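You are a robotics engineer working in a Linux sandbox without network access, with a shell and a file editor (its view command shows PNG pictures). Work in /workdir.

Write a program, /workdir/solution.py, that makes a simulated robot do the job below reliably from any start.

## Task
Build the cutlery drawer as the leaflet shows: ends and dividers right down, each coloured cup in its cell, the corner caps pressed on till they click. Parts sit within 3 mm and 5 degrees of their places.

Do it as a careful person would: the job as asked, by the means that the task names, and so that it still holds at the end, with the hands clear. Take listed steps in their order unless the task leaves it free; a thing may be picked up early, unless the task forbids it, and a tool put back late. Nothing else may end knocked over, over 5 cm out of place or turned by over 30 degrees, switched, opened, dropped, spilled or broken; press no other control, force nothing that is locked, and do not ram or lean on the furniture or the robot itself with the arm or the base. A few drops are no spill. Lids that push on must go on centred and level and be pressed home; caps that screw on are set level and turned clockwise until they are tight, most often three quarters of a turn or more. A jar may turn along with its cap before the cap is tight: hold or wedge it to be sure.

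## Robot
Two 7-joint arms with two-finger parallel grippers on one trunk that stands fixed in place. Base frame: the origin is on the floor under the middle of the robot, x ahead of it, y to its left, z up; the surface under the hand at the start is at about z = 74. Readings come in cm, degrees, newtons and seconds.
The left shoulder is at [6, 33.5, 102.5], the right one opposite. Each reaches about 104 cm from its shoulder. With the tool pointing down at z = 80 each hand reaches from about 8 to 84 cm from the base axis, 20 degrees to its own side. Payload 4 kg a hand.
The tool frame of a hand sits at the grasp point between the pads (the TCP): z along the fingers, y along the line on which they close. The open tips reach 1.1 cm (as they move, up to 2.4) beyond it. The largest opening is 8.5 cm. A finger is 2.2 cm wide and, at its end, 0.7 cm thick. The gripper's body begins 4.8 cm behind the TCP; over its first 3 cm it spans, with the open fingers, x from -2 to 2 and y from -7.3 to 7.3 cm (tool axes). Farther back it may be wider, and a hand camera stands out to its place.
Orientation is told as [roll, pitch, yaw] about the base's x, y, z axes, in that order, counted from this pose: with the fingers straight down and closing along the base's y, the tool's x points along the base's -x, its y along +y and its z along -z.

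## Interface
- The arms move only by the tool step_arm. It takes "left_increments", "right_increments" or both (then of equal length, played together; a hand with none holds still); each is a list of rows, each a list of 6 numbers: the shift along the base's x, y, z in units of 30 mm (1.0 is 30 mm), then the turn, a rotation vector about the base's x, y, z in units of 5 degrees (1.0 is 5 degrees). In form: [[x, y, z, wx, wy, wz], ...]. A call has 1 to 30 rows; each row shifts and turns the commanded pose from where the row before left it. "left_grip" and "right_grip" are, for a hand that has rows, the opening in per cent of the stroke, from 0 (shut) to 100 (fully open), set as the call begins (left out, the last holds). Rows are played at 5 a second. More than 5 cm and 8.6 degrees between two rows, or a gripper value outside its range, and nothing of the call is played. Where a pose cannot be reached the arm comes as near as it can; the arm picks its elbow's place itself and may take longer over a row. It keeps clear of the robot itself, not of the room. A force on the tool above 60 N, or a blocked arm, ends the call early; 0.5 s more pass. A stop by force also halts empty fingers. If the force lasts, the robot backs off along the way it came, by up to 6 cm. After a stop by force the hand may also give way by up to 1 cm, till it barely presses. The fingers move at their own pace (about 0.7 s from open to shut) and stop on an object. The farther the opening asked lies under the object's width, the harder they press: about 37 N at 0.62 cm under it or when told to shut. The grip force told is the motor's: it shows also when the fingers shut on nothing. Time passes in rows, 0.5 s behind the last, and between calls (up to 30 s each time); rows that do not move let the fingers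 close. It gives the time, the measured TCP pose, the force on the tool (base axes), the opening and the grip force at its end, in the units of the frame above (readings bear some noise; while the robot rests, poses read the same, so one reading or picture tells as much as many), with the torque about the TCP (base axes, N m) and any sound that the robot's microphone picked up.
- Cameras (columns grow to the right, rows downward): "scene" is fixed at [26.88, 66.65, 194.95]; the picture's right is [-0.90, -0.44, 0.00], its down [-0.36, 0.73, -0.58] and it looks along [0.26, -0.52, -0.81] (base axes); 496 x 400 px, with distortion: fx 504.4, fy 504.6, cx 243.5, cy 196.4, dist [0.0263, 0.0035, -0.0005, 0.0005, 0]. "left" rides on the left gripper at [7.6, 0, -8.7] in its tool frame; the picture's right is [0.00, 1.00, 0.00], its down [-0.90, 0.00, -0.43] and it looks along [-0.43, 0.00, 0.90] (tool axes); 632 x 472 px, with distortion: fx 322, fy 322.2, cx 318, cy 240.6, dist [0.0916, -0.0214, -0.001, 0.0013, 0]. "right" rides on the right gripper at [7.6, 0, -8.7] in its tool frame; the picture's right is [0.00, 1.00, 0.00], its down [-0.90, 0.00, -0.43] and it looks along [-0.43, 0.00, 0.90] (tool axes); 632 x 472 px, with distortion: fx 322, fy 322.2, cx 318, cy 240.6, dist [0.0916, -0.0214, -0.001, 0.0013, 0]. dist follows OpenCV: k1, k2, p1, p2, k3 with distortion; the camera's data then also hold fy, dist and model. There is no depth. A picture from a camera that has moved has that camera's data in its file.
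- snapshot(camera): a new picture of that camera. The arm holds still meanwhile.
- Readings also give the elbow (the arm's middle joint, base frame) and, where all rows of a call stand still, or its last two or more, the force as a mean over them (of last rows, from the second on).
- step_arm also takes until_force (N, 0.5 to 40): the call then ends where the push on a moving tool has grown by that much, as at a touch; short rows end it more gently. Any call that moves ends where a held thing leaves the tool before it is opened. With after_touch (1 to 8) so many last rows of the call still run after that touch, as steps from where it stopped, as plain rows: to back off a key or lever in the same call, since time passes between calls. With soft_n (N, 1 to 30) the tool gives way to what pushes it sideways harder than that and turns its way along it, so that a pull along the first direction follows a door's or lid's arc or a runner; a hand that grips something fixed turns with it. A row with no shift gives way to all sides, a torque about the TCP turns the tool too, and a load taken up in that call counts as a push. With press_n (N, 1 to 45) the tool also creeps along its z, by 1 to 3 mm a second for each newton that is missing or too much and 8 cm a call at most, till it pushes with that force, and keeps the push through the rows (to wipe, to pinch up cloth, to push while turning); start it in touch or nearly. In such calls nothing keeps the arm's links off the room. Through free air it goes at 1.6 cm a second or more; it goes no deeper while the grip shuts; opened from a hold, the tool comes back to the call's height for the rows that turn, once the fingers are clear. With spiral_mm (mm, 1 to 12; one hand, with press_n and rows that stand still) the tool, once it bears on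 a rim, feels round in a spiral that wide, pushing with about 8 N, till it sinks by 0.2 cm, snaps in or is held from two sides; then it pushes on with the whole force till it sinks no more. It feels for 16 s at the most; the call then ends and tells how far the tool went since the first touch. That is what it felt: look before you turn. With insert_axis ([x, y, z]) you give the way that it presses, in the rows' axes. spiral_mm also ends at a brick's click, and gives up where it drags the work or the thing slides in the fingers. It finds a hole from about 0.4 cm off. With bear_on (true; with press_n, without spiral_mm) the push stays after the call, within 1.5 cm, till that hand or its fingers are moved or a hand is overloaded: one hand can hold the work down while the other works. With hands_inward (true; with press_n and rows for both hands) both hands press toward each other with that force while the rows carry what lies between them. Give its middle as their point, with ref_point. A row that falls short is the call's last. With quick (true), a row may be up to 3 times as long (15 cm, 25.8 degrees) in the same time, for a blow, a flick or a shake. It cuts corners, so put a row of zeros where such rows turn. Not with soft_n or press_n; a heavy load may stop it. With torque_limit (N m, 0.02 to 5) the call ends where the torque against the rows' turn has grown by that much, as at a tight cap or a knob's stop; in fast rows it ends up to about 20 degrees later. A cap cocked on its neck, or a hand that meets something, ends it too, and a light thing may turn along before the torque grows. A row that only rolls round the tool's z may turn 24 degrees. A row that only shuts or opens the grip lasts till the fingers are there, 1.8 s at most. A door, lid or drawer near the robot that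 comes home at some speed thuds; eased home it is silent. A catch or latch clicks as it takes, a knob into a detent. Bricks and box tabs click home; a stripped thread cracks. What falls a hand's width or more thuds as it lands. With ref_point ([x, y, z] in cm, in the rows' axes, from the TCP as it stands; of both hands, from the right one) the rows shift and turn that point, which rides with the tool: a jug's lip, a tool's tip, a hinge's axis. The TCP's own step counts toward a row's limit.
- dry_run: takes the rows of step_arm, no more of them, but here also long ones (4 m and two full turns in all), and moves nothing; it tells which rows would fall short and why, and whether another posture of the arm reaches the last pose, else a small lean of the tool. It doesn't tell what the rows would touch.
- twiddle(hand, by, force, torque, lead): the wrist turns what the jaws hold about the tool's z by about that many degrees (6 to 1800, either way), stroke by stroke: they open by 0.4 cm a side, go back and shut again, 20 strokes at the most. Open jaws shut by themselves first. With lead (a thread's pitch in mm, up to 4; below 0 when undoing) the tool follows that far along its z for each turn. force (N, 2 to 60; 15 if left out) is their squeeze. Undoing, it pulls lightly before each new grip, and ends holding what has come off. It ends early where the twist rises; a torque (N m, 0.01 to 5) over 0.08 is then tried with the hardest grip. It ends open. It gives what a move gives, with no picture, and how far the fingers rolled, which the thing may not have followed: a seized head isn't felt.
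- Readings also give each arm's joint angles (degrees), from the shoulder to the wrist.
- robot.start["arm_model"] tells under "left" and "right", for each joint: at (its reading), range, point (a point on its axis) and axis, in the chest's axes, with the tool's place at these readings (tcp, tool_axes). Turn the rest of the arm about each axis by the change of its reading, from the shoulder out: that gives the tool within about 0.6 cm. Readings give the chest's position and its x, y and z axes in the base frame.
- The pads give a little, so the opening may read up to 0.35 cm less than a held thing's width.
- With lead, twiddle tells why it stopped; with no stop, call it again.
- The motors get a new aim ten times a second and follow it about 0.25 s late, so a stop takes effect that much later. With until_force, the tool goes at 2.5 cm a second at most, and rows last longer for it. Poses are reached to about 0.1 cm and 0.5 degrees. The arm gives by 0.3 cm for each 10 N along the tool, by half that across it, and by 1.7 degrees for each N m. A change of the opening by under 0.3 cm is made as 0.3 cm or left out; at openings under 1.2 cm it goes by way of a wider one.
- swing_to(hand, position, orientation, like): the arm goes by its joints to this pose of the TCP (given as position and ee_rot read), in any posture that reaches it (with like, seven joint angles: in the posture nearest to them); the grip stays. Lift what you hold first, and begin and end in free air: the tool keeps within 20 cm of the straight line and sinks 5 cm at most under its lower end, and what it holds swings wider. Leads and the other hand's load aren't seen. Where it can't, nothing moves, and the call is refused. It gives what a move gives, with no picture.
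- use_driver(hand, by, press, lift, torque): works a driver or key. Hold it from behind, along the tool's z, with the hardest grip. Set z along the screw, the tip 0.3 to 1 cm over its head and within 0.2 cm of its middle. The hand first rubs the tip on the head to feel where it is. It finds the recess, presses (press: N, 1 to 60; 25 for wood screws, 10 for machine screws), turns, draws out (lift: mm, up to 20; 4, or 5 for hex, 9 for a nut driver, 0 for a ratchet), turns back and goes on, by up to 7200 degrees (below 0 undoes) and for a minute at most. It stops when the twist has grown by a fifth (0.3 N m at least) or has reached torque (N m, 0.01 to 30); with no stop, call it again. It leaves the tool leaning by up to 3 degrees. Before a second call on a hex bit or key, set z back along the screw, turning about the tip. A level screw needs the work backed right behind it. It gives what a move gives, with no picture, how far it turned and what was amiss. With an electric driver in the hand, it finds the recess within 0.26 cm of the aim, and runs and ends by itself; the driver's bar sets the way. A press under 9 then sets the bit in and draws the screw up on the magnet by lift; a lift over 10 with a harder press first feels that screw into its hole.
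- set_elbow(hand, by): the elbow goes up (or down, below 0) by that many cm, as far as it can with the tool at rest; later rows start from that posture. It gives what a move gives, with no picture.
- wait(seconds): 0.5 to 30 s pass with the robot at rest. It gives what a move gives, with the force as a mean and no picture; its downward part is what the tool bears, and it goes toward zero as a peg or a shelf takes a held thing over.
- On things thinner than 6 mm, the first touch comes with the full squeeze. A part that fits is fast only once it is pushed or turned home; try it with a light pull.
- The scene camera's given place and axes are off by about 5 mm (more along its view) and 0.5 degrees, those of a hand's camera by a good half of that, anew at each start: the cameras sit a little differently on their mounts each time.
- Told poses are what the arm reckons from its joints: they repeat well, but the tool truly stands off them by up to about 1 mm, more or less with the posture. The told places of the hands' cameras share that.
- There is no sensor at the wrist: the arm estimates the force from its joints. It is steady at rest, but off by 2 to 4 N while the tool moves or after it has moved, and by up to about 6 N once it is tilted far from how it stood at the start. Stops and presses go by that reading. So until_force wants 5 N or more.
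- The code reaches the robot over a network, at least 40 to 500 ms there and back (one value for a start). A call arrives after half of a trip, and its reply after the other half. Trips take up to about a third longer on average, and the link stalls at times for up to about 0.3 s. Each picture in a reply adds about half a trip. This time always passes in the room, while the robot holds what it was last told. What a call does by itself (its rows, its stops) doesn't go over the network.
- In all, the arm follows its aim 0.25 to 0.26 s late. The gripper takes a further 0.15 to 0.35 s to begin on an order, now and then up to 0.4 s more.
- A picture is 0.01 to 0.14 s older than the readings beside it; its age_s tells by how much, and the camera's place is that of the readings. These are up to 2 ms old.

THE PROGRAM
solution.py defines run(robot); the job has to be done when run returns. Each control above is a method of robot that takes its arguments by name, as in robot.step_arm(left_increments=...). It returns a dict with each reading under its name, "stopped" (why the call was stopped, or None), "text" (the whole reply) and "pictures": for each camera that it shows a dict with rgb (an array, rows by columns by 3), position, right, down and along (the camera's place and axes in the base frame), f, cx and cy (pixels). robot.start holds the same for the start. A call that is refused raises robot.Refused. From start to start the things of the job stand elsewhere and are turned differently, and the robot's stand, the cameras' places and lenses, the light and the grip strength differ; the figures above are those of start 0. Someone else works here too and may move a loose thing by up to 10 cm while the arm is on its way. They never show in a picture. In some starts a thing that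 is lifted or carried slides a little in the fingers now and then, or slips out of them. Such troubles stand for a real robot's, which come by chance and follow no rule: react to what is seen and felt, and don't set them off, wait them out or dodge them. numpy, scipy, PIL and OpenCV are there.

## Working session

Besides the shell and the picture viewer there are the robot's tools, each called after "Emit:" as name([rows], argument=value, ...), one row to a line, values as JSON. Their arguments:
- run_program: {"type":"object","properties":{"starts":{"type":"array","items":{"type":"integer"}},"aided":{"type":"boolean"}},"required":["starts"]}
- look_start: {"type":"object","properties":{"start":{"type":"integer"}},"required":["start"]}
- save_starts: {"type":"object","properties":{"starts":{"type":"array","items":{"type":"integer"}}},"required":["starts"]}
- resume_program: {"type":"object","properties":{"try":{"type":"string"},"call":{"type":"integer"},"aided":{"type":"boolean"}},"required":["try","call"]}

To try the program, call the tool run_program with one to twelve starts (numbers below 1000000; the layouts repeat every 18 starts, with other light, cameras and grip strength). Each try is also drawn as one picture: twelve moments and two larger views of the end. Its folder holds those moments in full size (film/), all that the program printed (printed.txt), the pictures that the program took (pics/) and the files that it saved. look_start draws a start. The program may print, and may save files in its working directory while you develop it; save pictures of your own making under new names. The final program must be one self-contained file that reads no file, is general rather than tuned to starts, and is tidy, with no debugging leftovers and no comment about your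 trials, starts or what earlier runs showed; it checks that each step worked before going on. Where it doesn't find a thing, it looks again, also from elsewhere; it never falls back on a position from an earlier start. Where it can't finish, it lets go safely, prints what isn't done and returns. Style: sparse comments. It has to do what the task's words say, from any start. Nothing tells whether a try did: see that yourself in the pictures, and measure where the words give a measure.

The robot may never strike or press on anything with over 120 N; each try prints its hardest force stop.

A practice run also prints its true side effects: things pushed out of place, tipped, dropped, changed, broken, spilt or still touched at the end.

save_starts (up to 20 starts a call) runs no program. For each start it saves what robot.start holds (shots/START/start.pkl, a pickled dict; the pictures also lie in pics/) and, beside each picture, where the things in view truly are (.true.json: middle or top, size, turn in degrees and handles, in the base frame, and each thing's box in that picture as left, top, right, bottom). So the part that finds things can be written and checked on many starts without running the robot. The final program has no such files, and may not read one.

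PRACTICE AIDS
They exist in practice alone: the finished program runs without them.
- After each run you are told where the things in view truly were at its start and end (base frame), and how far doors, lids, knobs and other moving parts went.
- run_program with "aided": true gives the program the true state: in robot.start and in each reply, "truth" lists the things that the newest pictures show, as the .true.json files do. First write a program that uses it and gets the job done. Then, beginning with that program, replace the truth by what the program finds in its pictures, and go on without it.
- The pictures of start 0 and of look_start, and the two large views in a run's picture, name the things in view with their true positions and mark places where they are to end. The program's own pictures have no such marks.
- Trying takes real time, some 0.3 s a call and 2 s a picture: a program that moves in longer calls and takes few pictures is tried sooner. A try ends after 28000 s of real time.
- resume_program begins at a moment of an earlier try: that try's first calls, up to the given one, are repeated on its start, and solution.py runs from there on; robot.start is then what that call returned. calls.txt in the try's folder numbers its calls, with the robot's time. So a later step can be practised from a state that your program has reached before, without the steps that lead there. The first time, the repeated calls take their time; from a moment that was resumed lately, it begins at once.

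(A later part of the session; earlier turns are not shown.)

```bash
cd /workdir/dev; cat src/c_fit.py src/d_find.py
```

```text
# ---------------------------------------------------------------- edge fitting

MOUNT = pose((7.626, 0, -8.617), rot(Z * 90) @ rot(X * -25.5))
ON_TABLE = (1.0, 1.0, 0.02, 0.05, 0.05, 4.0)
ANYHOW = (1.0, 1.0, 1.0, 6.0, 6.0, 6.0)


class Thing:
    """A shape with a pose, and riders that move with it."""

    def __init__(self, name, kind, T=None, paint=None):
        self.name, self.kind, self.place, self.paint = name, kind, T, paint or kind
        self.shape, self.lost, self.riders, self.seat = SHAPES[kind], False, [], None
        self.loose, self.axes = ON_TABLE, np.eye(3)
        self.mishaps, self.strayed = [], False

    @contextlib.contextmanager
    def loosened(self, loose, axes=np.eye(3)):
        """Says how far a fit may shift and turn it, in these axes."""
        before, self.loose, self.axes = (self.loose, self.axes), loose, axes
        try:
            yield
        finally:
            self.loose, self.axes = before

    @property
    def T(self):
        return self.place

    @T.setter
    def T(self, T):
        self.place = T
        for rider in self.riders:
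            rider.T = T @ rider.seat


class Camera:
    """What a hand camera's mount is off by, and how far its edges bleed into the dark (px)."""

    def __init__(self):
        self.error = np.zeros(7)
        self.table_tone = np.array([0.17, -0.3, 4.8])


def edge_field(logs, full):
    """Sharp edges, one from `full` on, times the cosine and sine of twice their direction."""
    dx, dy = cv2.Sobel(logs, cv2.CV_32F, 1, 0, scale=1 / 8), cv2.Sobel(logs, cv2.CV_32F, 0, 1, scale=1 / 8)
    field = np.dstack([(dy * dy - dx * dx).sum(2), -2 * (dx * dy).sum(2)])
    power = np.linalg.norm(field, axis=2) + 1e-9
    ridge = np.sqrt(power) - 0.9 * cv2.GaussianBlur(np.sqrt(power), (0, 0), 1.3)
    return field * (np.clip(ridge / full, 0, 1) / power)[..., None]


class View:
    def __init__(self, picture, camera, width):
        self.picture, self.camera, self.width = picture, camera, width
        self.image = picture["rgb"].astype(np.float32)
        axes = Rotation.from_matrix(np.stack([picture[k] for k in ("right", "down", "along")], 1)).as_matrix()
        self.tool = pose(picture["position"], axes) @ inv(MOUNT)
        self.error = np.zeros(6)
        self.sway = (0.03, 0.04)
        self.blockers = []

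    @property
    def eye(self):
        return moved(self.tool, self.error) @ moved(MOUNT, self.camera.error[:6])

    def logs(self):
        return np.log(cv2.GaussianBlur(self.image, (0, 0), 0.8) + 8)

    def tones(self):
        red, green, blue = self.logs.transpose(2, 0, 1)
        return np.dstack([red - green, blue - green, self.logs.mean(2)])

    def edges(self):
        return edge_field(self.logs, 0.025)

    def clear(self):
        """One where the camera's own hand is out of the way."""
        p, (rows, columns) = self.picture, self.image.shape[:2]
        u, v = np.meshgrid(np.linspace(0, columns, 80), np.linspace(0, rows, 60))
        far = apply(MOUNT, np.c_[(u.ravel() - p["cx"]) / p["f"], (v.ravel() - p["cy"]) / p["f"], np.ones(u.size)] * 30)
        hidden = hand_shape(round(self.width, 1), False).hides(far, MOUNT[:3, 3], 0.25).reshape(u.shape)
        return cv2.resize(1 - hidden.astype(np.float32), (columns, rows))

    def sample(self, layer, points):
        """A layer's values at the points, and whether they are in view."""
        uv, inside = self.project(points)
        flat = uv.reshape(-1, uv.shape[-2], 2).astype(np.float32)
        values = cv2.remap(layer, flat, None, cv2.INTER_LINEAR, borderMode=cv2.BORDER_REPLICATE)
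        clear = cv2.remap(self.clear, flat, None, cv2.INTER_LINEAR).reshape(inside.shape) > 0.9
        return values.reshape(inside.shape + layer.shape[2:]), inside & clear

    def scale(self, points):
        """Pixels to a centimetre at the points."""
        return self.picture["f"] / np.linalg.norm(points - self.eye[:3, 3], axis=1)

    def pixels(self, local):
        p = self.picture
        depth = np.maximum(local[..., 2], 0.5)
        x, y = local[..., 0] / depth, local[..., 1] / depth
        r2 = np.minimum(x * x + y * y, 2.0)
        k1, k2, p1, p2, k3 = p["dist"]
        scale = 1 + r2 * (k1 + r2 * (k2 + r2 * k3))
        return np.stack([p["f"] * (x * scale + 2 * p1 * x * y + p2 * (r2 + 2 * x * x)) + p["cx"],
                         p["fy"] * (y * scale + 2 * p2 * x * y + p1 * (r2 + 2 * y * y)) + p["cy"]], -1)

    def project(self, points, border=5):
        local = apply(inv(self.eye), points)
        uv = self.pixels(local)
        size = np.array(self.image.shape[1::-1])
        return uv, (local[..., 2] > 3) & (uv > border).all(-1) & (uv < size - 1 - border).all(-1)

    def visible(self, points, things, own=None):
        eye = self.eye[:3, 3]
        keep = np.flatnonzero(self.project(points)[1])
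        solids = [(t.shape, t.T, -0.03 if t is own else 0.1) for t in things] + self.blockers
        solids.append((hand_shape(round(self.width, 1), False), moved(self.tool, self.error), 0.06))
        for shape, T, pad in solids:
            back = inv(T)
            keep = keep[~shape.hides(apply(back, points[keep]), apply(back, eye), pad)]
        return keep

    def edge_offsets(self, uv, normals, reach):
        """Distance along each normal to the strongest edge nearby, its strength and its sign."""
        far = np.ceil(reach.max()) + 1.5
        steps = np.arange(-far, far + 0.01, 0.5)
        along = np.stack([-normals[:, 1], normals[:, 0]], 1)
        profile = 0
        for aside in (-1.2, 0, 1.2):
            at = ((uv + along * aside)[:, None] + normals[:, None] * steps[:, None]).astype(np.float32)
            profile = profile + cv2.remap(self.image, at, None, cv2.INTER_CUBIC, borderMode=cv2.BORDER_REPLICATE) / 3
        slope = (profile[:, 4:] + profile[:, 3:-1] - profile[:, 1:-3] - profile[:, :-4]) / 2
        g = np.linalg.norm(slope, axis=2)
        peaks = (g[:, 1:-1] >= g[:, :-2]) & (g[:, 1:-1] > g[:, 2:])
        spread = (steps[3:-3] / reach[:, None]) ** 2
        score = peaks * g[:, 1:-1] * np.exp(-spread) * (spread <= 1)
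        row, best = np.arange(len(uv)), score.argmax(1) + 1
        a, b, c = g[row, best - 1], g[row, best], g[row, best + 1]
        offset = steps[best + 2] + np.clip(0.25 * (a - c) / np.minimum(a - 2 * b + c, -1e-6), -0.5, 0.5)
        strength = b * (score.max(1) > 0) * 140 / (60 + profile[row, best + 2].mean(1))
        return offset, strength, np.sign(slope[row, best].sum(1))


def outline(view, thing, things, inner=0.9):
    """The edge points of a thing that a view should show, with their directions and weights."""
    shape, T = thing.shape, thing.T
    points, dirs = apply(T, shape.points), shape.dirs @ T[:3, :3].T
    normals = shape.normals @ T[:3, :3].T
    sight = view.eye[:3, 3] - points
    sight /= np.linalg.norm(sight, axis=1, keepdims=True)
    facing = np.einsum("nij,nj->ni", normals, sight)
    is_rod = ~normals[:, 1].any(1)
    out = normals.sum(1)
    side = np.cross(dirs, sight)
    foreshortening = np.linalg.norm(side, axis=1)
    side /= np.maximum(foreshortening, 1e-6)[:, None]
    side *= np.where(np.where(is_rod, shape.normals[:, 0, 2], (side * out).sum(1)) < 0, -1, 1)[:, None]
    silhouette = (facing.min(1) < 0) | is_rod
    bulge = np.where(silhouette[:, None], side, out * 0.707)
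    solid = points + np.where(is_rod[:, None], bulge * shape.radii[:, None], 0)
    points = points + (bulge - np.where(is_rod[:, None], 0, out)) * shape.radii[:, None]
    weights = shape.weights * np.where(silhouette, np.where(np.abs(facing).min(1) < 0.1, 0.6, 1.0), inner)
    usable = ((facing.max(1) > 0.06) | is_rod) & (foreshortening > 0.25) & (silhouette | (facing.min(1) > 0.15))
    if thing.kind == "pads":
        return points, dirs, shape.weights
    keep = np.flatnonzero(usable)
    keep = keep[view.visible(solid[keep], things, thing)]
    return points[keep], dirs[keep], weights[keep]


def outlines(view, thing, things, inner=0.9, without=()):
    """The same for a thing together with its riders."""
    parts = [thing] + [rider for rider in thing.riders if rider not in without]
    return map(np.concatenate, zip(*(outline(view, part, things, inner) for part in parts)))


def edge_gains(view, points, dirs):
    """Where edge points show, their normals there, and how far they move along these as the points shift."""
    eye = view.eye
    local = apply(inv(eye), points)
    uv = view.pixels(local)
    along = unit(view.pixels(local + 0.01 * dirs @ eye[:3, :3]) - uv)
    normals = np.stack([-along[:, 1], along[:, 0]], 1)
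    gain = np.stack([((view.pixels(local + 1e-3 * a) - uv) * normals).sum(1) * 1e3 for a in np.eye(3)], 1)
    return uv, normals, gain @ eye[:3, :3].T


def edge_terms(view, points, dirs, reach):
    uv, normals, gain = edge_gains(view, points, dirs)
    offset, strength, sign = view.edge_offsets(uv, normals, reach)
    return gain, offset + view.camera.error[6] * sign, strength, sign


def motion_terms(gain, points, T, axes):
    return np.c_[gain @ axes, np.radians(np.cross(points - T[:3, 3], gain)) @ axes]


def insight(view, thing, scene):
    """The information on a thing's pose that a view would give."""
    points, dirs, weights = outline(view, thing, scene, 0.2)
    J = motion_terms(edge_gains(view, points, dirs)[2], points, thing.T, thing.axes)
    return J.T @ (J * weights[:, None]) / 2


def doubt(information, thing):
    """How far off a thing's corners may be with that much information."""
    J = motion_terms(np.tile(np.eye(3), (8, 1)), np.repeat(apply(thing.T, thing.shape.corners), 3, 0), thing.T, thing.axes)
    return np.sqrt(np.trace(J @ np.linalg.solve(information + np.diag(np.power(thing.loose, -2.0)), J.T)) / 8)


def fit(views, free, scene=(), reaches=(5, 4, 3, 2, 2), calibrate=False, steady=False):
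    """Moves the free things (and the views a little) till their edges lie on those of the pictures."""
    scene = list(free) + [t for t in scene if t not in free]
    priors = [t.T for t in free]
    cameras = list(dict.fromkeys(v.camera for v in views)) if calibrate else []
    pads = Thing("pads", "pads")
    first_view = 6 * len(free)
    first_camera = first_view + 6 * len(views)
    size = first_camera + 7 * len(cameras)
    for reach in reaches:
        state = np.concatenate([(gap(T0, t.T).reshape(2, 3) @ t.axes).ravel() for t, T0 in zip(free, priors)]
                               + [v.error * (not steady) for v in views] + [c.error for c in cameras])
        stiffness = np.concatenate([t.loose for t in free] + [np.repeat(v.sway, 3) for v in views]
                                   + [np.full(7, 0.3)] * len(cameras)) ** -2.0
        H, b = np.diag(stiffness), -stiffness * state
        for j, view in enumerate(views):
            tool = pads.T = moved(view.tool, view.error)
            for i, thing in enumerate(list(free) + [pads] * (calibrate and view.width > 8.4)):
                points, dirs, weights = outlines(view, thing, scene, 0.2, free)
                if len(points) < 4:
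                    continue
                pixels = 2 + (reach - 2) * np.clip(view.scale(points) / 7, 1, 1 if thing is pads else 3)
                gain, offset, strength, sign = edge_terms(view, points, dirs, pixels)
                w = np.clip((strength - 8) / 25, 0, 1) * weights / (1 + (offset / (0.35 * pixels)) ** 2) ** 2 * 2
                terms, slots = [], []
                if thing is not pads:
                    terms += [motion_terms(gain, points, thing.T, thing.axes), -motion_terms(gain, points, tool, np.eye(3))]
                    slots += [6 * i + np.arange(6), first_view + 6 * j + np.arange(6)]
                if calibrate:
                    terms += [-motion_terms(gain, points, view.eye, tool[:3, :3]), -sign[:, None]]
                    slots.append(first_camera + 7 * cameras.index(view.camera) + np.arange(7))
                J, slots = np.hstack(terms), np.concatenate(slots)
                H[np.ix_(slots, slots)] += J.T @ (J * w[:, None])
                b[slots] += J.T @ (w * offset)
        step = np.linalg.solve(H, b)
        for i, thing in enumerate(free):
            thing.T = moved(thing.T, (step[6 * i:6 * i + 6].reshape(2, 3) @ thing.axes.T).ravel())
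        for j, view in enumerate(views):
            view.error = view.error + step[first_view + 6 * j:][:6] * (not steady)
        for k, camera in enumerate(cameras):
            camera.error = camera.error + step[first_camera + 7 * k:][:7]


def find_pads(view):
    """A first guess of a camera's place on its mount, from where it sees the open fingers."""
    shape = SHAPES["pads"]
    grey = cv2.GaussianBlur(np.log(view.image.mean(2) + 15), (0, 0), 1.2)
    slope = np.dstack([cv2.Sobel(grey, cv2.CV_32F, 1, 0), cv2.Sobel(grey, cv2.CV_32F, 0, 1)])
    local = apply(inv(MOUNT), shape.points)
    along = view.pixels(local + 0.01 * shape.dirs @ MOUNT[:3, :3]) - view.pixels(local)
    normals = np.stack([-along[:, 1], along[:, 0]], 1) / np.linalg.norm(along, axis=1, keepdims=True)
    offsets = np.array(list(itertools.product(np.linspace(-0.7, 0.7, 29), repeat=3)))
    uv = view.pixels(local - (offsets @ MOUNT[:3, :3])[:, None]).astype(np.float32)
    score = np.minimum(np.abs((cv2.remap(slope, uv, None, cv2.INTER_LINEAR) * normals).sum(2)), 1.0).mean(1)
    view.camera.error[:3] = offsets[np.argmax(score - 0.05 * (offsets ** 2).sum(1))]


# ---------------------------------------------------------------- finding things

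# log(R/G), log(B/G) and log brightness against the table's: the range of each
PAINTS = {"shell": ((-0.2, -0.1), (0.16, 0.28), (0.0, 1.0)), "leaflet": ((-0.2, -0.08), (0.14, 0.34), (0.45, 1.5)),
          "front": ((-0.32, -0.1), (-0.03, 0.14), (-1.0, 0.7)), "back": ((-0.07, 0.03), (-0.12, 0.1), (-0.6, 0.9)),
          "cross": ((0.09, 0.33), (-0.3, 0.03), (-1.5, 0.1)), "long": ((0.09, 0.33), (-0.3, 0.03), (-1.5, 0.1)),
          "cap": ((-0.24, -0.06), (0.14, 0.4), (-1.5, 0.0)), "red": ((0.38, 1.2), (-0.1, 0.3), (-1.6, 0.3)),
          "yellow": ((0.0, 0.2), (-1.6, -0.35), (-1.2, 0.5)), "teal": ((-1.4, -0.42), (0.1, 0.35), (-1.6, 0.3))}
HALF_TURN = turn(z=180)
ONE_WAY = ("shell", "front", "back", "long")
ENOUGH = {"shell": 0.42, "cap": 0.62, "long": 0.58, "cross": 0.58, "back": 0.6}
CELL = 0.4
CUPS = ("teal", "yellow", "red")


def likeness(tones, paint):
    low, high = np.array(PAINTS[paint], np.float32).T
    outside = np.maximum(np.maximum(low - tones, tones - high), 0) / np.float32([0.045, 0.06, 0.2])
    return np.exp(-(outside ** 2).sum(-1))


def painted(view, paint, points):
    tones, inside = view.sample(view.tones, points)
    return likeness(tones - view.camera.table_tone.astype(np.float32), paint), inside


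def learn_table(views):
    spots = np.stack(np.meshgrid(np.arange(42, 85, 1.5), np.arange(-50, 45, 1.5), TABLE), -1).reshape(-1, 3)
    for camera in {view.camera for view in views}:
< truncated lines 302-393 >
...dbg
    return [T for _, T in found[:count]]


def showing(view, thing, scene):
    """The spots of a thing whose colour a view can check."""
    spots = apply(thing.T, DABS[thing.kind]) if thing.kind in DABS and not thing.riders else np.zeros((0, 3))
    return spots[view.visible(spots, scene, thing)]


def feel_around(views, thing, scene, frame, steps, cell=0.2):
    """Takes that of the steps, in the frame's axes, by which the thing meets the most edges and its colour."""
    motions = np.tile(np.eye(4), (len(steps), 1, 1))
    motions[:, :3, :3], motions[:, :3, 3] = Rotation.from_rotvec(steps[:, 3:], degrees=True).as_matrix(), steps[:, :3]
    motions = frame @ motions @ inv(frame)
    scene = [thing] + [t for t in scene if t is not thing]

    def spread(points):
        return points @ motions[:, :3, :3].transpose(0, 2, 1) + motions[:, None, :3, 3]

    corners = apply(thing.T, thing.shape.corners)
    score = -0.01 * ((spread(corners) - corners) ** 2).sum(2).mean(1) / cell ** 2
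    for view in views:
        points, dirs, weights = outlines(view, thing, scene)
        spots = showing(view, thing, scene)
        if len(points):
            groups = [np.flatnonzero(np.abs(dirs @ thing.T[:3, :3]).argmax(1) == axis) for axis in range(3)]
            some = np.concatenate([group[::len(group) // 45 + 1] for group in groups])
            points, dirs, weights = points[some], dirs[some], weights[some]
            along = view.project(points + 0.01 * dirs)[0] - view.project(points)[0]
            twice = 2 * np.arctan2(along[:, 1], along[:, 0])
            blur = 0.45 * cell * np.median(view.scale(points))
            field, inside = view.sample(cv2.GaussianBlur(view.edges, (0, 0), blur) * np.hypot(blur, 0.7), spread(points))
            score = score + ((field[..., 0] * np.cos(twice) + field[..., 1] * np.sin(twice)) * inside) @ weights
        if len(spots):
            score = score + 0.3 * weights.sum() * painted(view, thing.paint, spread(spots[::len(spots) // 30 + 1]))[0].mean(1)
    thing.T = motions[score.argmax()] @ thing.T


def steps_within(thing, spans):
    """A grid of shifts and turns."""
    steps = np.repeat((0.2, np.degrees(0.26 / np.linalg.norm(thing.shape.corners[:, :2], axis=1).max())), 3)
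    return np.array(list(itertools.product(*(np.arange(-int(s / d), int(s / d) + 1) * d for s, d in zip(spans, steps)))))


def grope(views, thing, scene, cells=(0.8, 0.8, 0.55, 0.4, 0.4, 0.28, 0.2)):
    """Homes in on a thing that may lie anyhow, by ever smaller steps in all six ways."""
    half = (thing.shape.hi - thing.shape.lo) / 2
    spread = np.r_[1, 1, 1, np.degrees(1 / np.sqrt((half ** 2).sum() - half ** 2))]
    random = np.random.default_rng(0)
    for cell in np.array(cells) * min(1, half.max() / 2):
        steps = random.normal(size=(500, 6)) * (random.random((500, 6)) < 0.6) * spread * cell * 1.5
        feel_around(views, thing, scene, thing.T @ pose(thing.shape.middle), steps, max(cell, 0.15))
    with thing.loosened(ANYHOW):
        fit(views, [thing], scene, (5, 4, 3, 2), steady=True)


def follow_knocks(views, things, spot):
    """Finds anew the things near a spot where something fell; those that are gone count as lost."""
    for thing in things:
        if thing.kind == "leaflet" or thing.seat is not None or clearance(spot, [thing], 9) >= 9:
            continue
        if sum(len(outline(view, thing, things)[0]) for view in views) < len(thing.shape.points) / 2:
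            continue
        (votes, mark), before = evidence(views, thing, things), thing.T
        if thing.kind not in EDGES:
            track(views, thing, things)
        elif mark < 0.75:
            grope(views, thing, things, (0.55, 0.4, 0.28, 0.2))
        better, mark_now = evidence(views, thing, things)
        if better < votes + 10:
            thing.T = before
        thing.lost = bool(thing.kind in EDGES and max(mark, mark_now) < 0.45)


def evidence(views, thing, scene, hue=0.25):
    """Edge points met less edge points missed, and a mark of up to one in which the colour has a share."""
    scene = [thing] + [t for t in scene if t is not thing]
    met, expected, colours = 0.0, 0.0, []
    for view in views:
        points, dirs, weights = outlines(view, thing, scene)
        if len(points):
            slack = 0.85 + 0.05 * view.scale(points)
            _, offset, strength, _ = edge_terms(view, points, dirs, slack + 1)
            met += (weights * np.clip((strength - 6) / 8, 0, 1) * (np.abs(offset) < slack)).sum()
            expected += weights.sum()
        spots = showing(view, thing, scene)
        colours += list(painted(view, thing.paint, spots)[0]) if len(spots) else []
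    return 2 * met - expected, met / (expected + 2) * (1 - hue * max(0, 1 - np.mean(colours or [1.0]) / 0.55))


def borrowed(views, thing, known):
    """The votes that known things nearby would lose by being hidden behind the thing."""
    near = [t for t in known if t.seat is None and clearance(apply(thing.T, thing.shape.skin), [t], 10) < 10]
    return sum(evidence(views, t, known)[0] - evidence(views, t, known + [thing])[0] for t in near)


def put_back(things, poses, views, errors):
    for thing, T in zip(things, poses):
        thing.T = T
    for view, error in zip(views, errors):
        view.error = error


def best_fit(views, free, scene, steady=False, wide=(3, 2, 2)):
    """Fits narrowly, lest a shadow draw the edges off, and widely; keeps the better and gives its votes."""
    poses, errors, tried = [t.T for t in free], [view.error for view in views], []
    for reaches in ((2, 2, 2), wide):
        put_back(free, poses, views, errors)
        fit(views, free, scene, reaches, steady=steady)
        tried.append((sum(evidence(views, t, scene)[0] for t in free), [t.T for t in free], [view.error for view in views]))
    votes, poses, errors = max(tried, key=lambda t: t[0])
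    put_back(free, poses, views, errors)
    return votes


def track(views, thing, scene, frame=None, spans=None, also=(), steady=True):
    """Fits a thing from where it was, from the best poses nearby and from those in `also`; gives its mark."""
    if frame is None:
        size = np.abs(thing.shape.corners - thing.shape.middle).max(0)[:2]
        frame = standing(*apply(thing.T, thing.shape.middle)[:2], yaw_of(thing.T))
        spans = (*np.clip(size / 10, 0.8, 1.6), 0, 0, 0, 0 if thing.kind == "cap" else 35 / size.max())
    starts = [(thing.T, None), (thing.T, views)] + [(thing.T, views[:1])] * (not steady) + [(T, views) for T in also]
    errors, tried = [view.error for view in views], []
    for T, searched in starts:
        put_back([thing], [T], views, errors)
        if searched:
            feel_around(searched, thing, scene, frame, steps_within(thing, spans))
        votes = best_fit(views, [thing], scene, steady, (4, 3, 2) if steady else (5, 4, 3, 2))
        tried.append((votes - (3 + 0.03 * abs(votes)) * bool(searched), thing.T, [view.error for view in views]))
    _, T, errors = max(tried, key=lambda t: t[0])
    put_back([thing], [T], views, errors)
    return evidence(views, thing, scene)[1]


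def flips(thing):
    """The poses in which a thing has much the same outline, turned round and turned over."""
    centre = pose((-2.3, 0, 4.6) if thing.kind == "front" else thing.shape.middle)
    turns = (X * 90, X * -90, Y * 90, Y * -90, X * 180) if thing.kind == "cup" else (Z * 180, X * 180, Y * 180)
    return [thing.T @ centre @ turn(*vec) @ inv(centre) for vec in turns]


def gaping(views, thing, scene):
    """From -1 to 2: whether it is dark where the thing's opening should be."""
    rim, within = (apply(thing.T, points) for points in MOUTHS[thing.kind])
    outward = (within[0] - apply(thing.T, thing.shape.middle)) @ thing.T[:3, 2] * thing.T[:3, 2]
    seeing = [v for v in views if len(v.visible(within, scene)) > 5
              and (v.eye[:3, 3] - within[0]) @ outward > 0.3 * norm(outward) * norm(v.eye[:3, 3] - within[0])]
    shades = [np.median(v.sample(v.tones, rim)[0][:, 2]) - np.percentile(v.sample(v.tones, within)[0][:, 2], 20) for v in seeing]
    if DEBUG: print("      shades", np.array(shades))  # dbg
    return np.clip(np.mean(shades or [0.15]) / 0.15 - 1, -1, 2)


def turned_over(views, thing, scene):
    """Turns a cup or cap end for end if its opening shows at the other end; tells whether it did."""
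    poses = thing.T, flips(thing)[-1]
    here, there = [gaping(views, thing, scene) for thing.T in poses]
    thing.T = poses[int(there > here + 0.7)]
    return thing.T is poses[1]


def cap_rests(thing):
    """The ways in which a cap may lie where it is: upright, upside down or on its side."""
    centre = apply(thing.T, thing.shape.middle)
    support = max(0.0, centre[2] - TABLE - 0.85)
    rests = [resting(thing, roll, support * (support > 0.45)) for roll in (0, 180, 90)]
    rests += [turn(z=yaw) @ rests[2] for yaw in range(30, 360, 30)]
    return [shift(*(centre - apply(T, thing.shape.middle))[:2]) @ T for T in rests]


def bedded(thing, known):
    """The pose flat on the table or the shell's floor that a thing is very near to, if any."""
    R, centre = thing.T[:3, :3], apply(thing.T, thing.shape.middle)
    axis = np.abs(R[2]).argmax()
    level = rot(np.degrees(np.cross(R[:, axis] * np.sign(R[2, axis]), Z)))
    T = pose(centre, level @ R) @ shift(*-thing.shape.middle)
    floored = clearance(np.r_[centre[:2], TABLE + FLOOR / 2][None], [t for t in known if t.kind == "shell"]) < 0
    height = apply(T, thing.shape.skin)[:, 2].min() - TABLE - FLOOR * floored
    return raised(T, -height) if abs(R[2, axis]) > 0.997 and -0.7 < height < 0.35 else None


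def find(views, thing, rests, known, area, count=8, fallen=False):
    """Puts the thing where the views show it best; gives its mark, or zero if that is not good enough."""
    tried, enough = [(0.0, 0.0, thing.T)], ENOUGH.get(thing.kind, 0.5)

    def judge(favour=0.0):
        points = apply(thing.T, thing.shape.skin)
        room = min(clearance(points, known, 1), points[:, 2].min() - TABLE)
        votes, mark = evidence(views, thing, known, 1.0)
        mark *= (room < 0.6) * (np.clip((room + 1.1) / 0.7, 0, 1) if fallen else room > -0.25)
        if fallen and mark > 0.4:
            mark *= np.clip(1.1 - 0.6 * borrowed(views, thing, known) / max(votes, 20), 0, 1)
            if DEBUG: print("        borrowed", round(borrowed(views, thing, known)), round(votes))  # dbg
        favour += 0.15 * gaping(views, thing, known) if fallen and thing.kind in MOUTHS else 0
        tried.append((mark * (1 + favour), mark, thing.T))
        if DEBUG: print("     ", apply(thing.T, thing.shape.middle), np.round([yaw_of(thing.T), tilt_of(thing.T), mark, room, tried[-1][0]], 2))  # dbg
        return mark

    def seeing():
        return sorted(views, key=lambda v: -len(outline(v, thing, known)[0]))[:6]

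    starts = proposals(views, thing, rests, known, area, count)
    if fallen and thing.T is not None and thing.T[2, 3] < TABLE + 1.2:
        starts.insert(0, thing.T)
    for thing.T in starts:
        if fallen:
            grope(seeing(), thing, known)
        else:
            track(seeing(), thing, known, also=flips(thing)[:1] * (thing.kind in ONE_WAY))
        if judge() > (0.85 if fallen else enough + 0.1):
            break
    _, mark, thing.T = max(tried, key=lambda t: t[0])
    if fallen and mark:
        best_views = seeing()
        del tried[1:]
        if thing.kind == "cap":
            for thing.T in cap_rests(thing):
                with thing.loosened((1, 1, 0.1, 0.05, 0.05, 20)):
                    track(best_views, thing, known, pose(apply(thing.T, thing.shape.middle)), (0.4, 0.4, 0, 0, 0, 15))
                judge()
        else:
            for thing.T, cells in itertools.product([thing.T] + flips(thing), ((), (0.55, 0.4, 0.28, 0.2))):
                grope(best_views, thing, known, cells)
                if judge() > 0.4 and (flat := bedded(thing, known)) is not None:
                    thing.T = flat
                    best_fit(best_views, [thing], known, True)
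                    judge(0.1)
        _, mark, thing.T = max(tried, key=lambda t: t[0])
    thing.score = mark  # dbg
    thing.lost = bool(mark < enough)
    return mark * (not thing.lost)


def find_stand(views, stand, dividers, known):
    """A stand has its two slots under its dividers."""
    poses = [standing(*apply(d.T, Y * side)[:2], yaw_of(d.T)) for d in dividers for side in (2.25, -2.25)]
    votes = [evidence(views, stand, known)[0] + 200 * sum(norm(T[:3, 3] - stand.T[:3, 3]) < 1.5 for T in poses) for stand.T in poses]
    stand.T = poses[int(np.argmax(votes))]


def find_leaflet(views, leaflet, shell):
    """Lays the sheet's outline round the white that leans behind the shell."""
    whites = []
    for view in views:
        white = likeness(view.tones - view.camera.table_tone.astype(np.float32), "leaflet")
        white = (cv2.morphologyEx(white, cv2.MORPH_CLOSE, np.ones((5, 5))) - 0.4) * (view.clear > 0.9)
        hull = cv2.convexHull(view.project(apply(shell.T, shell.shape.corners))[0].astype(np.int32))
        whites.append(cv2.resize(cv2.fillConvexPoly(white, hull, 0), None, fx=0.5, fy=0.5, interpolation=cv2.INTER_AREA))
    corners = leaflet.shape.corners[[0, 4, 5, 1, 0]]
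    border = np.vstack([np.linspace(a, b, 20) for a, b in zip(corners, corners[1:])])

    def cost(p):
        leaflet.T, total = standing(*p[:3]) @ turn(x=-p[3]), (p[3] - 25) ** 2 + (p[2] + 90) ** 2
        for view, white in zip(views, whites):
            local = apply(inv(view.eye), apply(leaflet.T, border))
            local[:, 2] = np.maximum(local[:, 2], np.abs(local[:, :2]).max(1) / 1.5)
            polygon = np.round(view.pixels(local) * 8).astype(np.int32)
            total -= (cv2.fillPoly(np.zeros(white.shape, np.uint8), [polygon], 255, cv2.LINE_AA, 4) * white).sum() / 255
        return total

    best = np.r_[shell.T[:2, 3] + (18, 0), -90, 25]
    for size in (1, 0.5, 0.25):
        simplex = np.r_[[best], best + np.diag([4, 5, 6, 6]) * size]
        best = minimize(cost, best, method="Nelder-Mead", options=dict(initial_simplex=simplex, xatol=0.05, fatol=2)).x
    cost(best)
    with leaflet.loosened((1, 1, 0.2, 3, 0.2, 3), leaflet.T[:3, :3]):
        fit(views, [leaflet], [shell], (5, 4, 3, 2), steady=True)


def read_plan(views, leaflet, scene):
    """The cups' colours in the leaflet's view from above, from its top cell down."""
    cells = [apply(leaflet.T, dabs((14.6, 15.3, 0, 0, z - 0.4, z + 0.4))) for z in (6.2, 4.55, 2.9)]
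    seeing = [v for v in views if all(len(v.visible(cell, scene, leaflet)) == len(cell) for cell in cells)]
    if not seeing:
        return None
    hues = [np.mean([v.sample(v.tones, cell)[0].mean(0) - v.camera.table_tone for v in seeing], 0)[:2] for cell in cells]
    return min(itertools.permutations(CUPS),
               key=lambda order: sum(norm(hue - np.mean(PAINTS[paint][:2], 1)) for hue, paint in zip(hues, order)))
```

```bash
cd /workdir/dev; sed -n 20,125p src/d_find.py; cat rep.py
```

```text
def painted(view, paint, points):
    tones, inside = view.sample(view.tones, points)
    return likeness(tones - view.camera.table_tone.astype(np.float32), paint), inside


def learn_table(views):
    spots = np.stack(np.meshgrid(np.arange(42, 85, 1.5), np.arange(-50, 45, 1.5), TABLE), -1).reshape(-1, 3)
    for camera in {view.camera for view in views}:
        samples = [view.sample(view.tones, spots) for view in views if view.camera is camera]
        camera.table_tone = np.median(np.vstack([tones[inside] for tones, inside in samples]), 0)


def resting(thing, roll, support=0.0, rise=0.0):
    """The thing rolled about its length and laid on something that high, one end higher by `rise`."""
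    pitch = np.degrees(np.arcsin(rise / (thing.shape.hi - thing.shape.lo).max()))
    T = turn(x=pitch) @ turn(y=roll) if thing.kind in ("back", "front") else turn(y=pitch) @ turn(x=roll)
    low = apply(T, np.r_[thing.shape.skin, thing.shape.points])[:, 2].min()
    return shift(z=TABLE + support - low) @ T


def tumbles(thing, high):
    """The ways in which a thing may lie after a fall; if `high`, also on top of the shell."""
    rolls = {"front": (0, 90, -58, -127, 20, -20, 55, -90, 180), "cup": (0, 90, 180), "cap": (0, 90, 180)}
    supports = [0, FLOOR] + [1.8] * (high or thing.kind not in ROUND) + [RIM - 0.7] * high
    rests = [resting(thing, roll, support) for roll in rolls.get(thing.kind, range(0, 180, 30)) for support in supports]
    if thing.kind not in ROUND:
        rests += [resting(thing, roll, 0.4, rise) for roll in (0, 90) for rise in (7, -7, 12, -12)]
    return rests


def covers(known, paint, level):
    """The corners of the boxes that hide a level from above, or that could be taken for a thing of that paint."""
    found = []
    for thing in known:
        hollow = thing.kind in ("shell", "front", "long stand", "short stand")
        for box in thing.shape.boxes if hollow else [np.c_[thing.shape.lo, thing.shape.hi]]:
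            corners = apply(thing.T, list(itertools.product(*box)))
            if PAINTS.get(thing.paint) == PAINTS[paint]:
                found.append(corners)
            elif corners[:, 2].max() > level + hollow * 0.6 - 0.3:
                found.append(np.maximum(corners, (-np.inf, -np.inf, level)))
    return np.reshape(found, (-1, 8, 3))


def cast(views, paint, grid, known):
    """The edges and the colour that the views agree on in a level grid, less those of the known things."""
    total, weight = np.zeros(grid.shape, np.float32), np.zeros(grid.shape[:2], np.float32)
    boxes = covers(known, paint, grid[0, 0, 2])
    for view in views:
        free = np.ones(view.clear.shape, np.float32)
        for corners in apply(inv(view.eye), boxes):
            if corners[:, 2].min() > 5:
                cv2.fillConvexPoly(free, cv2.convexHull(np.int32(view.pixels(corners))), 0)
        values, inside = view.sample(np.dstack([view.logs, cv2.erode(free, np.ones((3, 3)))]), grid)
        inside = cv2.erode(inside * values[..., 3], np.ones((3, 3)))
        total[..., :2] += edge_field(values[..., :3].copy(), 0.04) * inside[..., None]
        total[::2, ::2, 2] += painted(view, paint, grid[::2, ::2])[0] * inside[::2, ::2] * 4
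        weight += inside
    return cv2.GaussianBlur(total / (np.maximum(weight, 1.5) + 0.5)[..., None], (0, 0), 1.1)[::2, ::2].copy()


def from_above(thing, rest):
    """The edges, their directions and the coloured spots that show from above."""
    shape, eye = thing.shape, apply(inv(rest), Z * 1000)
    seen = (np.abs(shape.dirs @ rest[2, :3]) < 0.7) & ((shape.normals @ rest[2, :3]).max(1) > 0.4) & (shape.weights > 0.35)
    seen &= ~shape.hides(shape.points, eye, -0.03)
    spots = DABS[thing.kind][~shape.hides(DABS[thing.kind], eye, -0.03)]
    spots = spots[~SOLIDS[thing.kind].hides(spots + rest[2, :3] * 0.05, eye, 0.01)]
    return apply(rest, shape.points[seen]), shape.dirs[seen] @ rest[:3, :3].T, apply(rest, spots)


def proposals(views, thing, rests, known, area, count):
    """The poses, level like one of the rests, whose outline and colour the views agree on best."""
    xs, ys = np.arange(*area[0], CELL / 2), np.arange(*area[1], CELL / 2)
    fields, found = {}, []
    for rest in rests:
        points, dirs, spots = from_above(thing, rest)
        centre = apply(rest, thing.shape.middle) * (1, 1, 0)
        radius = np.linalg.norm((np.r_[points, spots] - centre)[:, :2], axis=1).max()
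        half, top = int(radius / CELL) + 2, round(np.r_[points, spots][:, 2].max() * 4) / 4
        best, best_yaw = np.full((len(ys[::2]), len(xs[::2])), -9.0, np.float32), np.zeros((len(ys[::2]), len(xs[::2])))
        for yaw in np.arange(0, 360 if thing.kind == "front" and tilt_of(rest) else 180, min(45, np.degrees(0.7 / radius))):
            R = rot(Z * yaw)
            twice = 2 * np.arctan2(*(dirs @ R.T)[:, 1::-1].T)
            score = np.zeros_like(best)
            for layer, at, values in ((0, points, np.cos(twice)), (1, points, np.sin(twice)), (2, spots, np.full(len(spots), 0.4))):
                levels = top - np.round((top - at[:, 2]) / 1.5) * 1.5
                cells = np.round((at - centre) @ R.T / CELL + half).astype(int)[:, 1::-1]
                for level in np.unique(levels):
                    if level not in fields:
                        fields[level] = cast(views, thing.paint, np.stack(np.meshgrid(xs, ys, level), -1)[:, :, 0], known)
                    kernel = np.zeros((2 * half + 1,) * 2, np.float32)
                    np.add.at(kernel, tuple(cells[levels == level].T), values[levels == level] / len(at))
                    score += cv2.filter2D(fields[level][..., layer], -1, kernel, borderType=cv2.BORDER_CONSTANT)
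            best_yaw[score > best], best = yaw, np.maximum(score, best)
        peaks = np.argwhere(best == cv2.dilate(best, np.ones((7, 7))))
        found += [(best[i, j], standing(xs[2 * j], ys[2 * i], best_yaw[i, j], 0) @ shift(*-centre) @ rest)
                  for i, j in peaks[np.argsort(-best[tuple(peaks.T)])[:count]]]
    found.sort(key=lambda f: -f[0])
    if DEBUG: print("   peaks", thing.name, np.array([f[0] for f in found[:count]]))  # dbg
    return [T for _, T in found[:count]]


def showing(view, thing, scene):
exec(open('off.py').read())
def load(run):
    global ST,MK,FILES
    d=glob.glob('../runs/'+run)[0]
    ST,MK=pickle.load(open(d+'/state.pkl','rb'))
    FILES=[f for f in sorted(glob.glob(d+'/pics/*.png'),key=lambda f:int(os.path.basename(f).split('_')[0])) if not os.path.basename(f).startswith('000')]
    return len(ST),len(FILES)
def thaw(fr):
    W=[]
    for s in fr:
        t=Thing(s['name'],s['kind'],s['T'],paint=s['paint']); t.lost=s['lost']; t.seat=s['seat']; W.append(t)
    for t,s in zip(W,fr):
        if s['rider']: W[0].riders.append(t)
    return W
def view(i):
    s=ST[i]; c=Camera(); c.error=s['error']; c.table_tone=s['tone']
    v=View(loadpic(FILES[i]),c,s['width']); v.blockers=[(hand_shape(round(s['mate'][1],1)),s['mate'][0],0.3)]
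    return v
def crop(v,things,scene,at,size=150,scale=3):
    im=overlay(v,things,scene,scale)[::-1,::-1]; u=(v.project(np.array([at]))[0][0]*scale).astype(int); h=int(size*scale/2)
    im=cv2.copyMakeBorder(im,h,h,h,h,cv2.BORDER_CONSTANT); u=np.clip(u,0,(632*scale-1,472*scale-1)).astype(int)
    return np.ascontiguousarray(im[u[1]:u[1]+2*h,u[0]:u[0]+2*h][::-1,::-1])
```

```bash
cd /workdir/dev; sed -n 1,300p src/g_job.py
```

```text
# ---------------------------------------------------------------- the job

AREA = ((18, 102), (-74, 66))
# target, heading, elevation and distance of the left hand's views; the right hand's are their mirror images
SURVEY = (((64, 12, 78), 15, 58, 44), ((54, 36, 76), 75, 66, 42), ((62, 30, 76), 180, 88, 43),
          ((42, 6, 75), -90, 80, 36), ((60, 12, 78), -90, 60, 44), ((50, 42, 75), -90, 82, 44))
PARTS = [("front", "front")] + [(paint + " cup", paint) for paint in CUPS] + [("long divider", "long")] * 2 \
    + [("cross divider", "cross")] * 2 + [("back", "back")] + [("corner cap", "cap")] * 4
SEARCH = ((0, 62), (90, 58), (-90, 58), (180, 82), (45, 42), (-45, 42))
# sideways tries when a part catches on its way in
NUDGES = [(0, 0), (0, 0), (0.2, 0), (-0.2, 0), (0, 0.2), (0, -0.2), (0.38, 0), (-0.38, 0), (0, 0.38), (0, -0.38)]
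VANTAGES = np.array([viewing((0, 0, 0), *way) for way in
                     np.random.default_rng(0).uniform((0, 22, 25, -45, -20), (360, 66, 50, 45, 20), (4000, 5))])
SEATED, TRIES = 0.2, 12
AT_SEAT = {False: (0.3, 0.3, 0.3, 2.0, 2.0, 2.0), True: (0.3, 0.3, 0.3, 2.0, 2.0, 0.1)}


class Step:
    def __init__(self, name, paint, seat):
        self.name, self.paint, self.seat, self.part = name, paint, seat, None
        self.clicked, self.done = False, False


def steps_of(cups):
    return ([Step("the back", "back", shift(END_AT, 0, FLOOR) @ HALF_TURN), Step("the front", "front", shift(-END_AT, 0, FLOOR))]
            + [Step("a cross divider", "cross", shift(x, 0, FLOOR) @ turn(z=90)) for x in CROSS_AT[::-1]]
            + [Step("a long divider", "long", shift(0, y, FLOOR)) for y in (LONG_AT, -LONG_AT)]
            + [Step(f"the {paint} cup", paint, shift(15.1, y, FLOOR)) for paint, y in zip(cups, (6.4, 0, -6.4))]
            + [Step("a corner cap", "cap", shift(x, y, RIM)) for x in (PIN_X, -PIN_X) for y in (PIN_Y, -PIN_Y)])


def feet(thing):
    """The corners of the foot that goes into the seat."""
    if thing.kind == "cap":
        return np.zeros((1, 3))
    if thing.kind == "front":
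        return np.array([(0, -9.65, 0), (0, 9.65, 0)])
    return thing.shape.corners[::2]


def press_spots(thing):
    """Where a fingertip may push a part down."""
    top = np.array(EDGES[thing.kind][0].point, float)
    if thing.kind == "cup":
        return [top + rot(Z * 90 * k) @ X * 2.67 for k in range(4)]
    return [top + np.cross(EDGES[thing.kind][0].closing, Z) * along for along in ((8.7, -8.7) if thing.kind == "long" else (1.5, -1.5))]


def offset_from(thing, T):
    """How far the foot is above that pose, at most and at least, and how far beside it."""
    miss = apply(thing.T, feet(thing)) - apply(T, feet(thing))
    return miss[:, 2].max(), miss[:, 2].min(), np.linalg.norm(miss[:, :2], axis=1).max()


class Builder:
    def __init__(self, robot):
        self.things = []
        self.arms = [Arm(robot, hand, self.things) for hand in HANDS]
        self.arms[0].mate, self.arms[1].mate = self.arms[::-1]
        self.shell, self.steps, self.missing = None, [], []
        self.table = np.zeros((230, 230), np.uint8)

    def scene(self):
        return [t for t in self.things if not t.lost]

    def sweep(self, nudge=(0, 0, 0), swing=0):
        """Pictures of the whole table."""
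        views = []
        for arm in self.arms:
            side = SIDE[arm.hand]
            arm.mate.park()
            for target, heading, elevation, distance in SURVEY:
                with contextlib.suppress(Trouble):
                    T = viewing(np.add(target, nudge) * (1, side, 1), (heading + swing) * side, elevation, distance)
                    arm.travel(within_reach(arm.hand, T), OPEN)
                    views.append(arm.look())
        self.arms[1].park()
        return views

    def survey(self):
        self.shell = Thing("shell", "shell", None)
        leaflet = Thing("leaflet", "leaflet")
        parts = [Thing(name, "cup" if paint in CUPS else paint, None, paint=paint) for name, paint in PARTS]
        views, cups = [], None
        for nudge, swing in (((0, 0, 0), 0), ((-7, 6, 0), 25), ((4, -6, 0), -20)):
            views += self.sweep(nudge, swing)
            for view in views:
                if not view.camera.error.any():
                    find_pads(view)
                    fit([view], [], reaches=(3, 2), calibrate=True)
            learn_table(views)
            if not self.things and find(views, self.shell, [shift(z=TABLE)], [], AREA):
                fit(views, [self.shell], reaches=(4, 3, 2), calibrate=True)
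                find_leaflet(views, leaflet, self.shell)
                self.things += [self.shell, leaflet]
            for part in parts:
                rest = shift(z=TABLE + 0.5 * (part.kind in ("long", "cross")))
                if self.things and part not in self.things and find(views, part, [rest], self.things, AREA):
                    self.things.append(part)
            cups = self.things and read_plan(views, leaflet, self.things)
            if cups and all(part in self.things for part in parts):
                break
        if not cups:
            raise Trouble("the shell or the leaflet is not to be found")
        for kind, name in (("long", "long stand"), ("cross", "short stand")):
            dividers = [t for t in self.things if t.kind == kind]
            if dividers:
                self.things.append(Thing(name, name, None))
                find_stand(views, self.things[-1], dividers, self.things[:-1])
        fit(views, [t for t in self.things if t.kind in DABS], self.things, (3, 2, 2), calibrate=True)
        for t in self.things: dbg("found", t.name, t.T[:3, 3], yaw_of(t.T), evidence(views, t, self.things)[1])  # dbg
        dbg("cams", cups, [a.camera.error for a in self.arms])  # dbg
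        corners = np.vstack([apply(t.T, t.shape.corners) for t in self.things if t is not leaflet])
        cv2.fillConvexPoly(self.table, cv2.convexHull(np.int32(np.c_[cells(corners)[::-1]])), 1)
        self.things += [part for part in parts if part not in self.things]
        self.steps = steps_of(cups)

    def watch(self, arm, thing, depth=0.0, skip=0):
        """Takes the arm's camera to where it best pins down a thing, also once the other hand has lowered it."""
        mate, scene = arm.mate, self.scene()
        poses = pose(apply(thing.T, thing.shape.middle) - Z * depth / 2) @ VANTAGES
        taken = np.r_[balls(mate.hand, mate.T, mate.elbow), balls(mate.hand, raised(mate.T, -depth))]
        clear = (T for T in poses[strain(arm.hand, poses) < 3] if ball_gap(balls(arm.hand, T), taken) > 4.5)
        poses = [T for T in itertools.islice(clear, 110) if arm.room([T], OPEN) > 2.5]
        costs = np.array([strain(arm.hand, T) for T in poses])

        def doubts(what):
            own = insight(mate.imagine(mate.T), what, scene) if mate.load else 0
            return np.array([doubt(own + insight(arm.imagine(T), what, scene), what) for T in poses])

        for sunk in {0, depth}:
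            with mate.supposed_at(raised(mate.T, -sunk)), mate.slack() if mate.load else thing.loosened(AT_SEAT[thing.kind == "cap"]):
                costs = costs + 4 * np.log(doubts(thing) + (doubts(self.shell) if sunk < depth else 0) + 0.01)
        if DEBUG: self.ranked = [(costs[i], poses[i]) for i in np.argsort(costs)]; return  # dbg
        return any(arm.visit(poses[i]) for i in np.argsort(costs)[skip:skip + 12])

    def known(self, thing):
        return [t for t in self.scene() if t is not thing and t not in thing.riders]

    def search(self, thing):
        """Looks for a lost thing round where it last was, and then all over the table."""
        last, views, free = thing.T, [], [arm for arm in self.arms if not arm.load]
        thing.strayed = True

        def look_through(area, high):
            rests = [shift(z=TABLE)] if thing is self.shell else tumbles(thing, high)
            mark = find(views, thing, rests, self.known(thing), area, 12, thing is not self.shell) if len(views) > 1 else 0
            dbg("   search", len(STATES) - 1, len(views), thing.name, mark, *([apply(thing.T, thing.shape.middle), yaw_of(thing.T), tilt_of(thing.T)] if mark else []))  # dbg
            if mark and thing.kind == "back" and last is not None:
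                thing.T = min((thing.T, flips(thing)[1]), key=lambda T: norm(gap(last, T)[3:]) + tilt_of(T))
            thing.T = thing.T if mark else last
            return mark

        for arm in self.arms:
            if arm.load:
                with contextlib.suppress(Trouble):
                    arm.travel(within_reach(arm.hand, pose((48, 38 * SIDE[arm.hand], arm.T[2, 3] + 3), arm.T[:3, :3])))
        if last is not None:
            centre = np.r_[apply(last, thing.shape.middle)[:2], TABLE + 2]
            for arm in sorted(free, key=lambda a: norm(SHOULDER[a.hand] - centre)):
                arm.mate.park()
                views += [arm.look() for way in SEARCH if arm.visit(within_reach(arm.hand, viewing(centre, *way, 37)))]
                follow_knocks(views, self.known(thing), apply(shift(z=TABLE - last[2, 3]) @ last, thing.shape.skin[::9]))
                if look_through(centre[:2, None] + (-24, 24), len(views) > len(SEARCH)) > 0.75:
                    return
        if thing.lost and len(free) > 1:
            views += self.sweep(np.random.default_rng(len(thing.mishaps)).uniform(-5, 5, 3) * (1, 1, 0))
            look_through(AREA, True)
        if thing.lost:
            thing.mishaps.append(np.eye(4))

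    def confirm(self, views, thing, steady=True):
        before = thing.T
        if sum(len(outline(view, thing, self.scene())[0]) for view in views) < 12:
            return
        mark = track(views, thing, self.scene(), steady=steady)
        dbg("   seen", len(STATES) - 1, thing.name, thing.T[:3, 3], yaw_of(thing.T), mark)  # dbg
        if mark < ENOUGH.get(thing.kind, 0.5) - 0.1:
            thing.T, thing.lost = before, True
            raise Trouble(f"the {thing.name} is not where it was")

    def close_on(self, arm, thing, grasp):
        arm.grip(max(0, grasp.width - (0.45 if thing.kind == "cup" else 0.8)))
        dbg("   gripped", arm.width, grasp.width)  # dbg
        if not -0.45 < arm.width - grasp.width < 0.3:
            raise Trouble(f"the grip on the {thing.name} failed")

    def pick(self, move, thing):
        arm, grasp = move.arm, move.grasp
        thing.T = move.start
        width = opening(thing.T @ grasp.T, grasp, self.known(thing))
        thing.mishaps.append(thing.T @ grasp.T)
        arm.mate.park()
        arm.travel(backed_off(thing.T @ grasp.T, 11), OPEN)
        self.confirm([arm.look()], thing)
        if thing.strayed and thing.kind in MOUTHS and turned_over([arm.last_view], thing, self.known(thing)):
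            raise Trouble(f"the {thing.name} lies the other way round")
        try:
            arm.play([arm.T] * 2 + between(arm.T, backed_off(thing.T @ grasp.T, max(grasp.depth, 1) + 1.2), 1.5), width, until_force=8)
            self.confirm([arm.look()], thing)
            tool = thing.T @ grasp.T
            above = backed_off(tool, grasp.depth + 0.8)
            arm.play(between(arm.T, above, 0.5) + between(above, tool, 0.45) + [tool], until_force=7)
            dbg("   round", gap(arm.T, tool))  # dbg
            if norm(gap(arm.T, tool)[:3]) > 0.35:
                raise Trouble(f"the fingers do not get round the {thing.name}")
            self.close_on(arm, thing, grasp)
        except Trouble:
            arm.grip(width)
            arm.line(backed_off(arm.T, grasp.depth + 2), 1.0)
            thing.lost = True
            raise
        thing.mishaps.pop()
        arm.take(thing, grasp)
        arm.line(backed_off(arm.T, 2.5), 0.8)

    def measure(self, arm, watched, play=0.0):
        """Finds the load in the fingers, and the shell if it has that much play, as the holding arm reckons."""
        thing, views = arm.load, [arm.look()] + ([arm.mate.look()] if watched else [])
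        views[-1].sway, views[0].sway = (0.1, 0.1), (0.005, 0.005)
        shell, scene, before = self.shell, self.scene(), thing.T
        if thing.kind == "cap":
            thing.T, frame, spans = arm.T @ inv(arm.grasp.T), pose(thing.T[:3, 3]), (0, 0, 1.0, 0, 0, 0)
        else:
            frame, spans = arm.T @ shift(z=1), (1.0, 0, 1.4, 0, 8, 0)
        with arm.slack(), shell.loosened((play, play, 0.1, 0.12, 0.12, 4 * play)):
            shell.T = standing(*shell.T[:2, 3], yaw_of(shell.T))
            if play > 0.5:
                self.confirm(views, shell, False)
            elif play:
                best_fit(views, [shell], scene)
            mark = track(views, thing, scene, frame, spans)
            best_fit(views, [thing] + [shell] * bool(play), scene)
        if mark < 0.5 and thing.kind != "cap":
            thing.T = before
            feel_around(views, thing, scene, frame, steps_within(thing, (0.6, 0, 0, 60, 0, 0)))
            grope(views, thing, scene)
            mark = evidence(views, thing, scene)[1] * (clearance(apply(frame, [Z * 0]), [thing]) < 1)
            dbg("   groped", mark)  # dbg
        dbg("   in hand", mark, gap(before, thing.T), views[-1].error, shell.T[:3, 3])  # dbg
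        if mark < 0.35:
            thing.T = before
            if thing.kind != "cap":
                raise Trouble(f"the {thing.name} is not to be seen in the fingers")
        arm.hold = inv(thing.T) @ arm.T

    def set_in(self, arm, place):
        """Lowers the load to a pose in the shell's axes, stage by stage under both cameras."""
        thing, nudges, goal = arm.load, iter(NUDGES[1:]), place
        entry = (PIN_TOP if thing.kind == "cap" else RIM) - goal[2, 3]
        stages = {"cap": (-0.9,), "cup": (entry - 2, 0), "long": (entry - 0.9, 3.1, 1.6, -0.35)}.get(thing.kind, (entry - 0.9, 2.5, -0.35))
        stopped, guided, tolerance, was, balks = False, False, 0.11, np.inf, 0

        def aim(height):
            T = raised(self.shell.T @ goal, height)
            if guided:
                T[:2, 3] = thing.T[:2, 3] + np.clip(T[:2, 3] - thing.T[:2, 3], -0.1, 0.1)
            return T @ arm.hold

        def on_pin():
            return "snap" in arm.heard or offset_from(thing, self.shell.T @ goal)[0] < 0.3

        arm.travel(aim(entry + arm.headroom() + 0.4))
        watched = self.watch(arm.mate, thing, entry + arm.headroom() - 0.2, 3 * len(thing.mishaps) - 3)
        for _ in range(26):
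            # between its walls a part cannot be beside its place, whatever the little that shows of the shell says
            guided = thing.kind != "cap" and offset_from(thing, self.shell.T @ goal)[0] < entry - 0.5
            self.measure(arm, watched, 0.1 if guided else 1.0)
            high, low, aside = offset_from(thing, self.shell.T @ goal)
            dbg("   at", high, low, aside, gap(thing.T, self.shell.T @ goal))  # dbg
            balked = high > was - 0.3
            balks += balked
            if guided and high < (0.35 if thing.kind == "cup" else 0.14) + 0.1 * (stopped or balked) and aside < 1.0:
                return
            if not fits_in(self.shell.T @ place @ arm.hold, ((arm.width, 0),), self.known(thing), -0.1):
                raise Trouble(f"the {thing.name} has slid too far in the fingers")
            if balks > 5:
                break
            outside = low > entry - 0.25 or thing.kind == "cap"
            if low < entry + 0.3 and (outside or aside > 0.6 + 0.4 * guided):
                arm.line(raised(arm.T, entry + 0.8 - low), 0.8)
                goal, guided = shift(*next(nudges, NUDGES[0])) @ place, False
                height = entry + 0.8
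            elif outside and high < entry + 1.3 and aside < tolerance and high - low < 2 * tolerance:
                height = stages[0]
            elif outside:
                height, tolerance = entry + 0.8, tolerance + 0.025
            elif balked or stopped and not guided or high - low > (0.9 if thing.kind == "long" else 0.5):
                height = high + 0.9
            else:
                height = next(h for h in stages if h < low - 0.6 or h == stages[-1])
            if posture(arm.hand, aim(height))[0] > STRETCH + 0.7:
                raise Trouble(f"the place of the {thing.name} is out of reach")
            if height > high - 0.2 or height > entry:
                stopped, was = arm.line(aim(height), 0.8, 2), np.inf
                continue
            was = high
            brink = aim(min(low, max(height + 0.9, 0.9 if thing.kind == "cap" else 0.4)))
            stopped = arm.play(between(arm.T, brink, 0.45) + between(brink, aim(height), 0.15) + [aim(height)],
                               until_force=12 if guided else 8)
```

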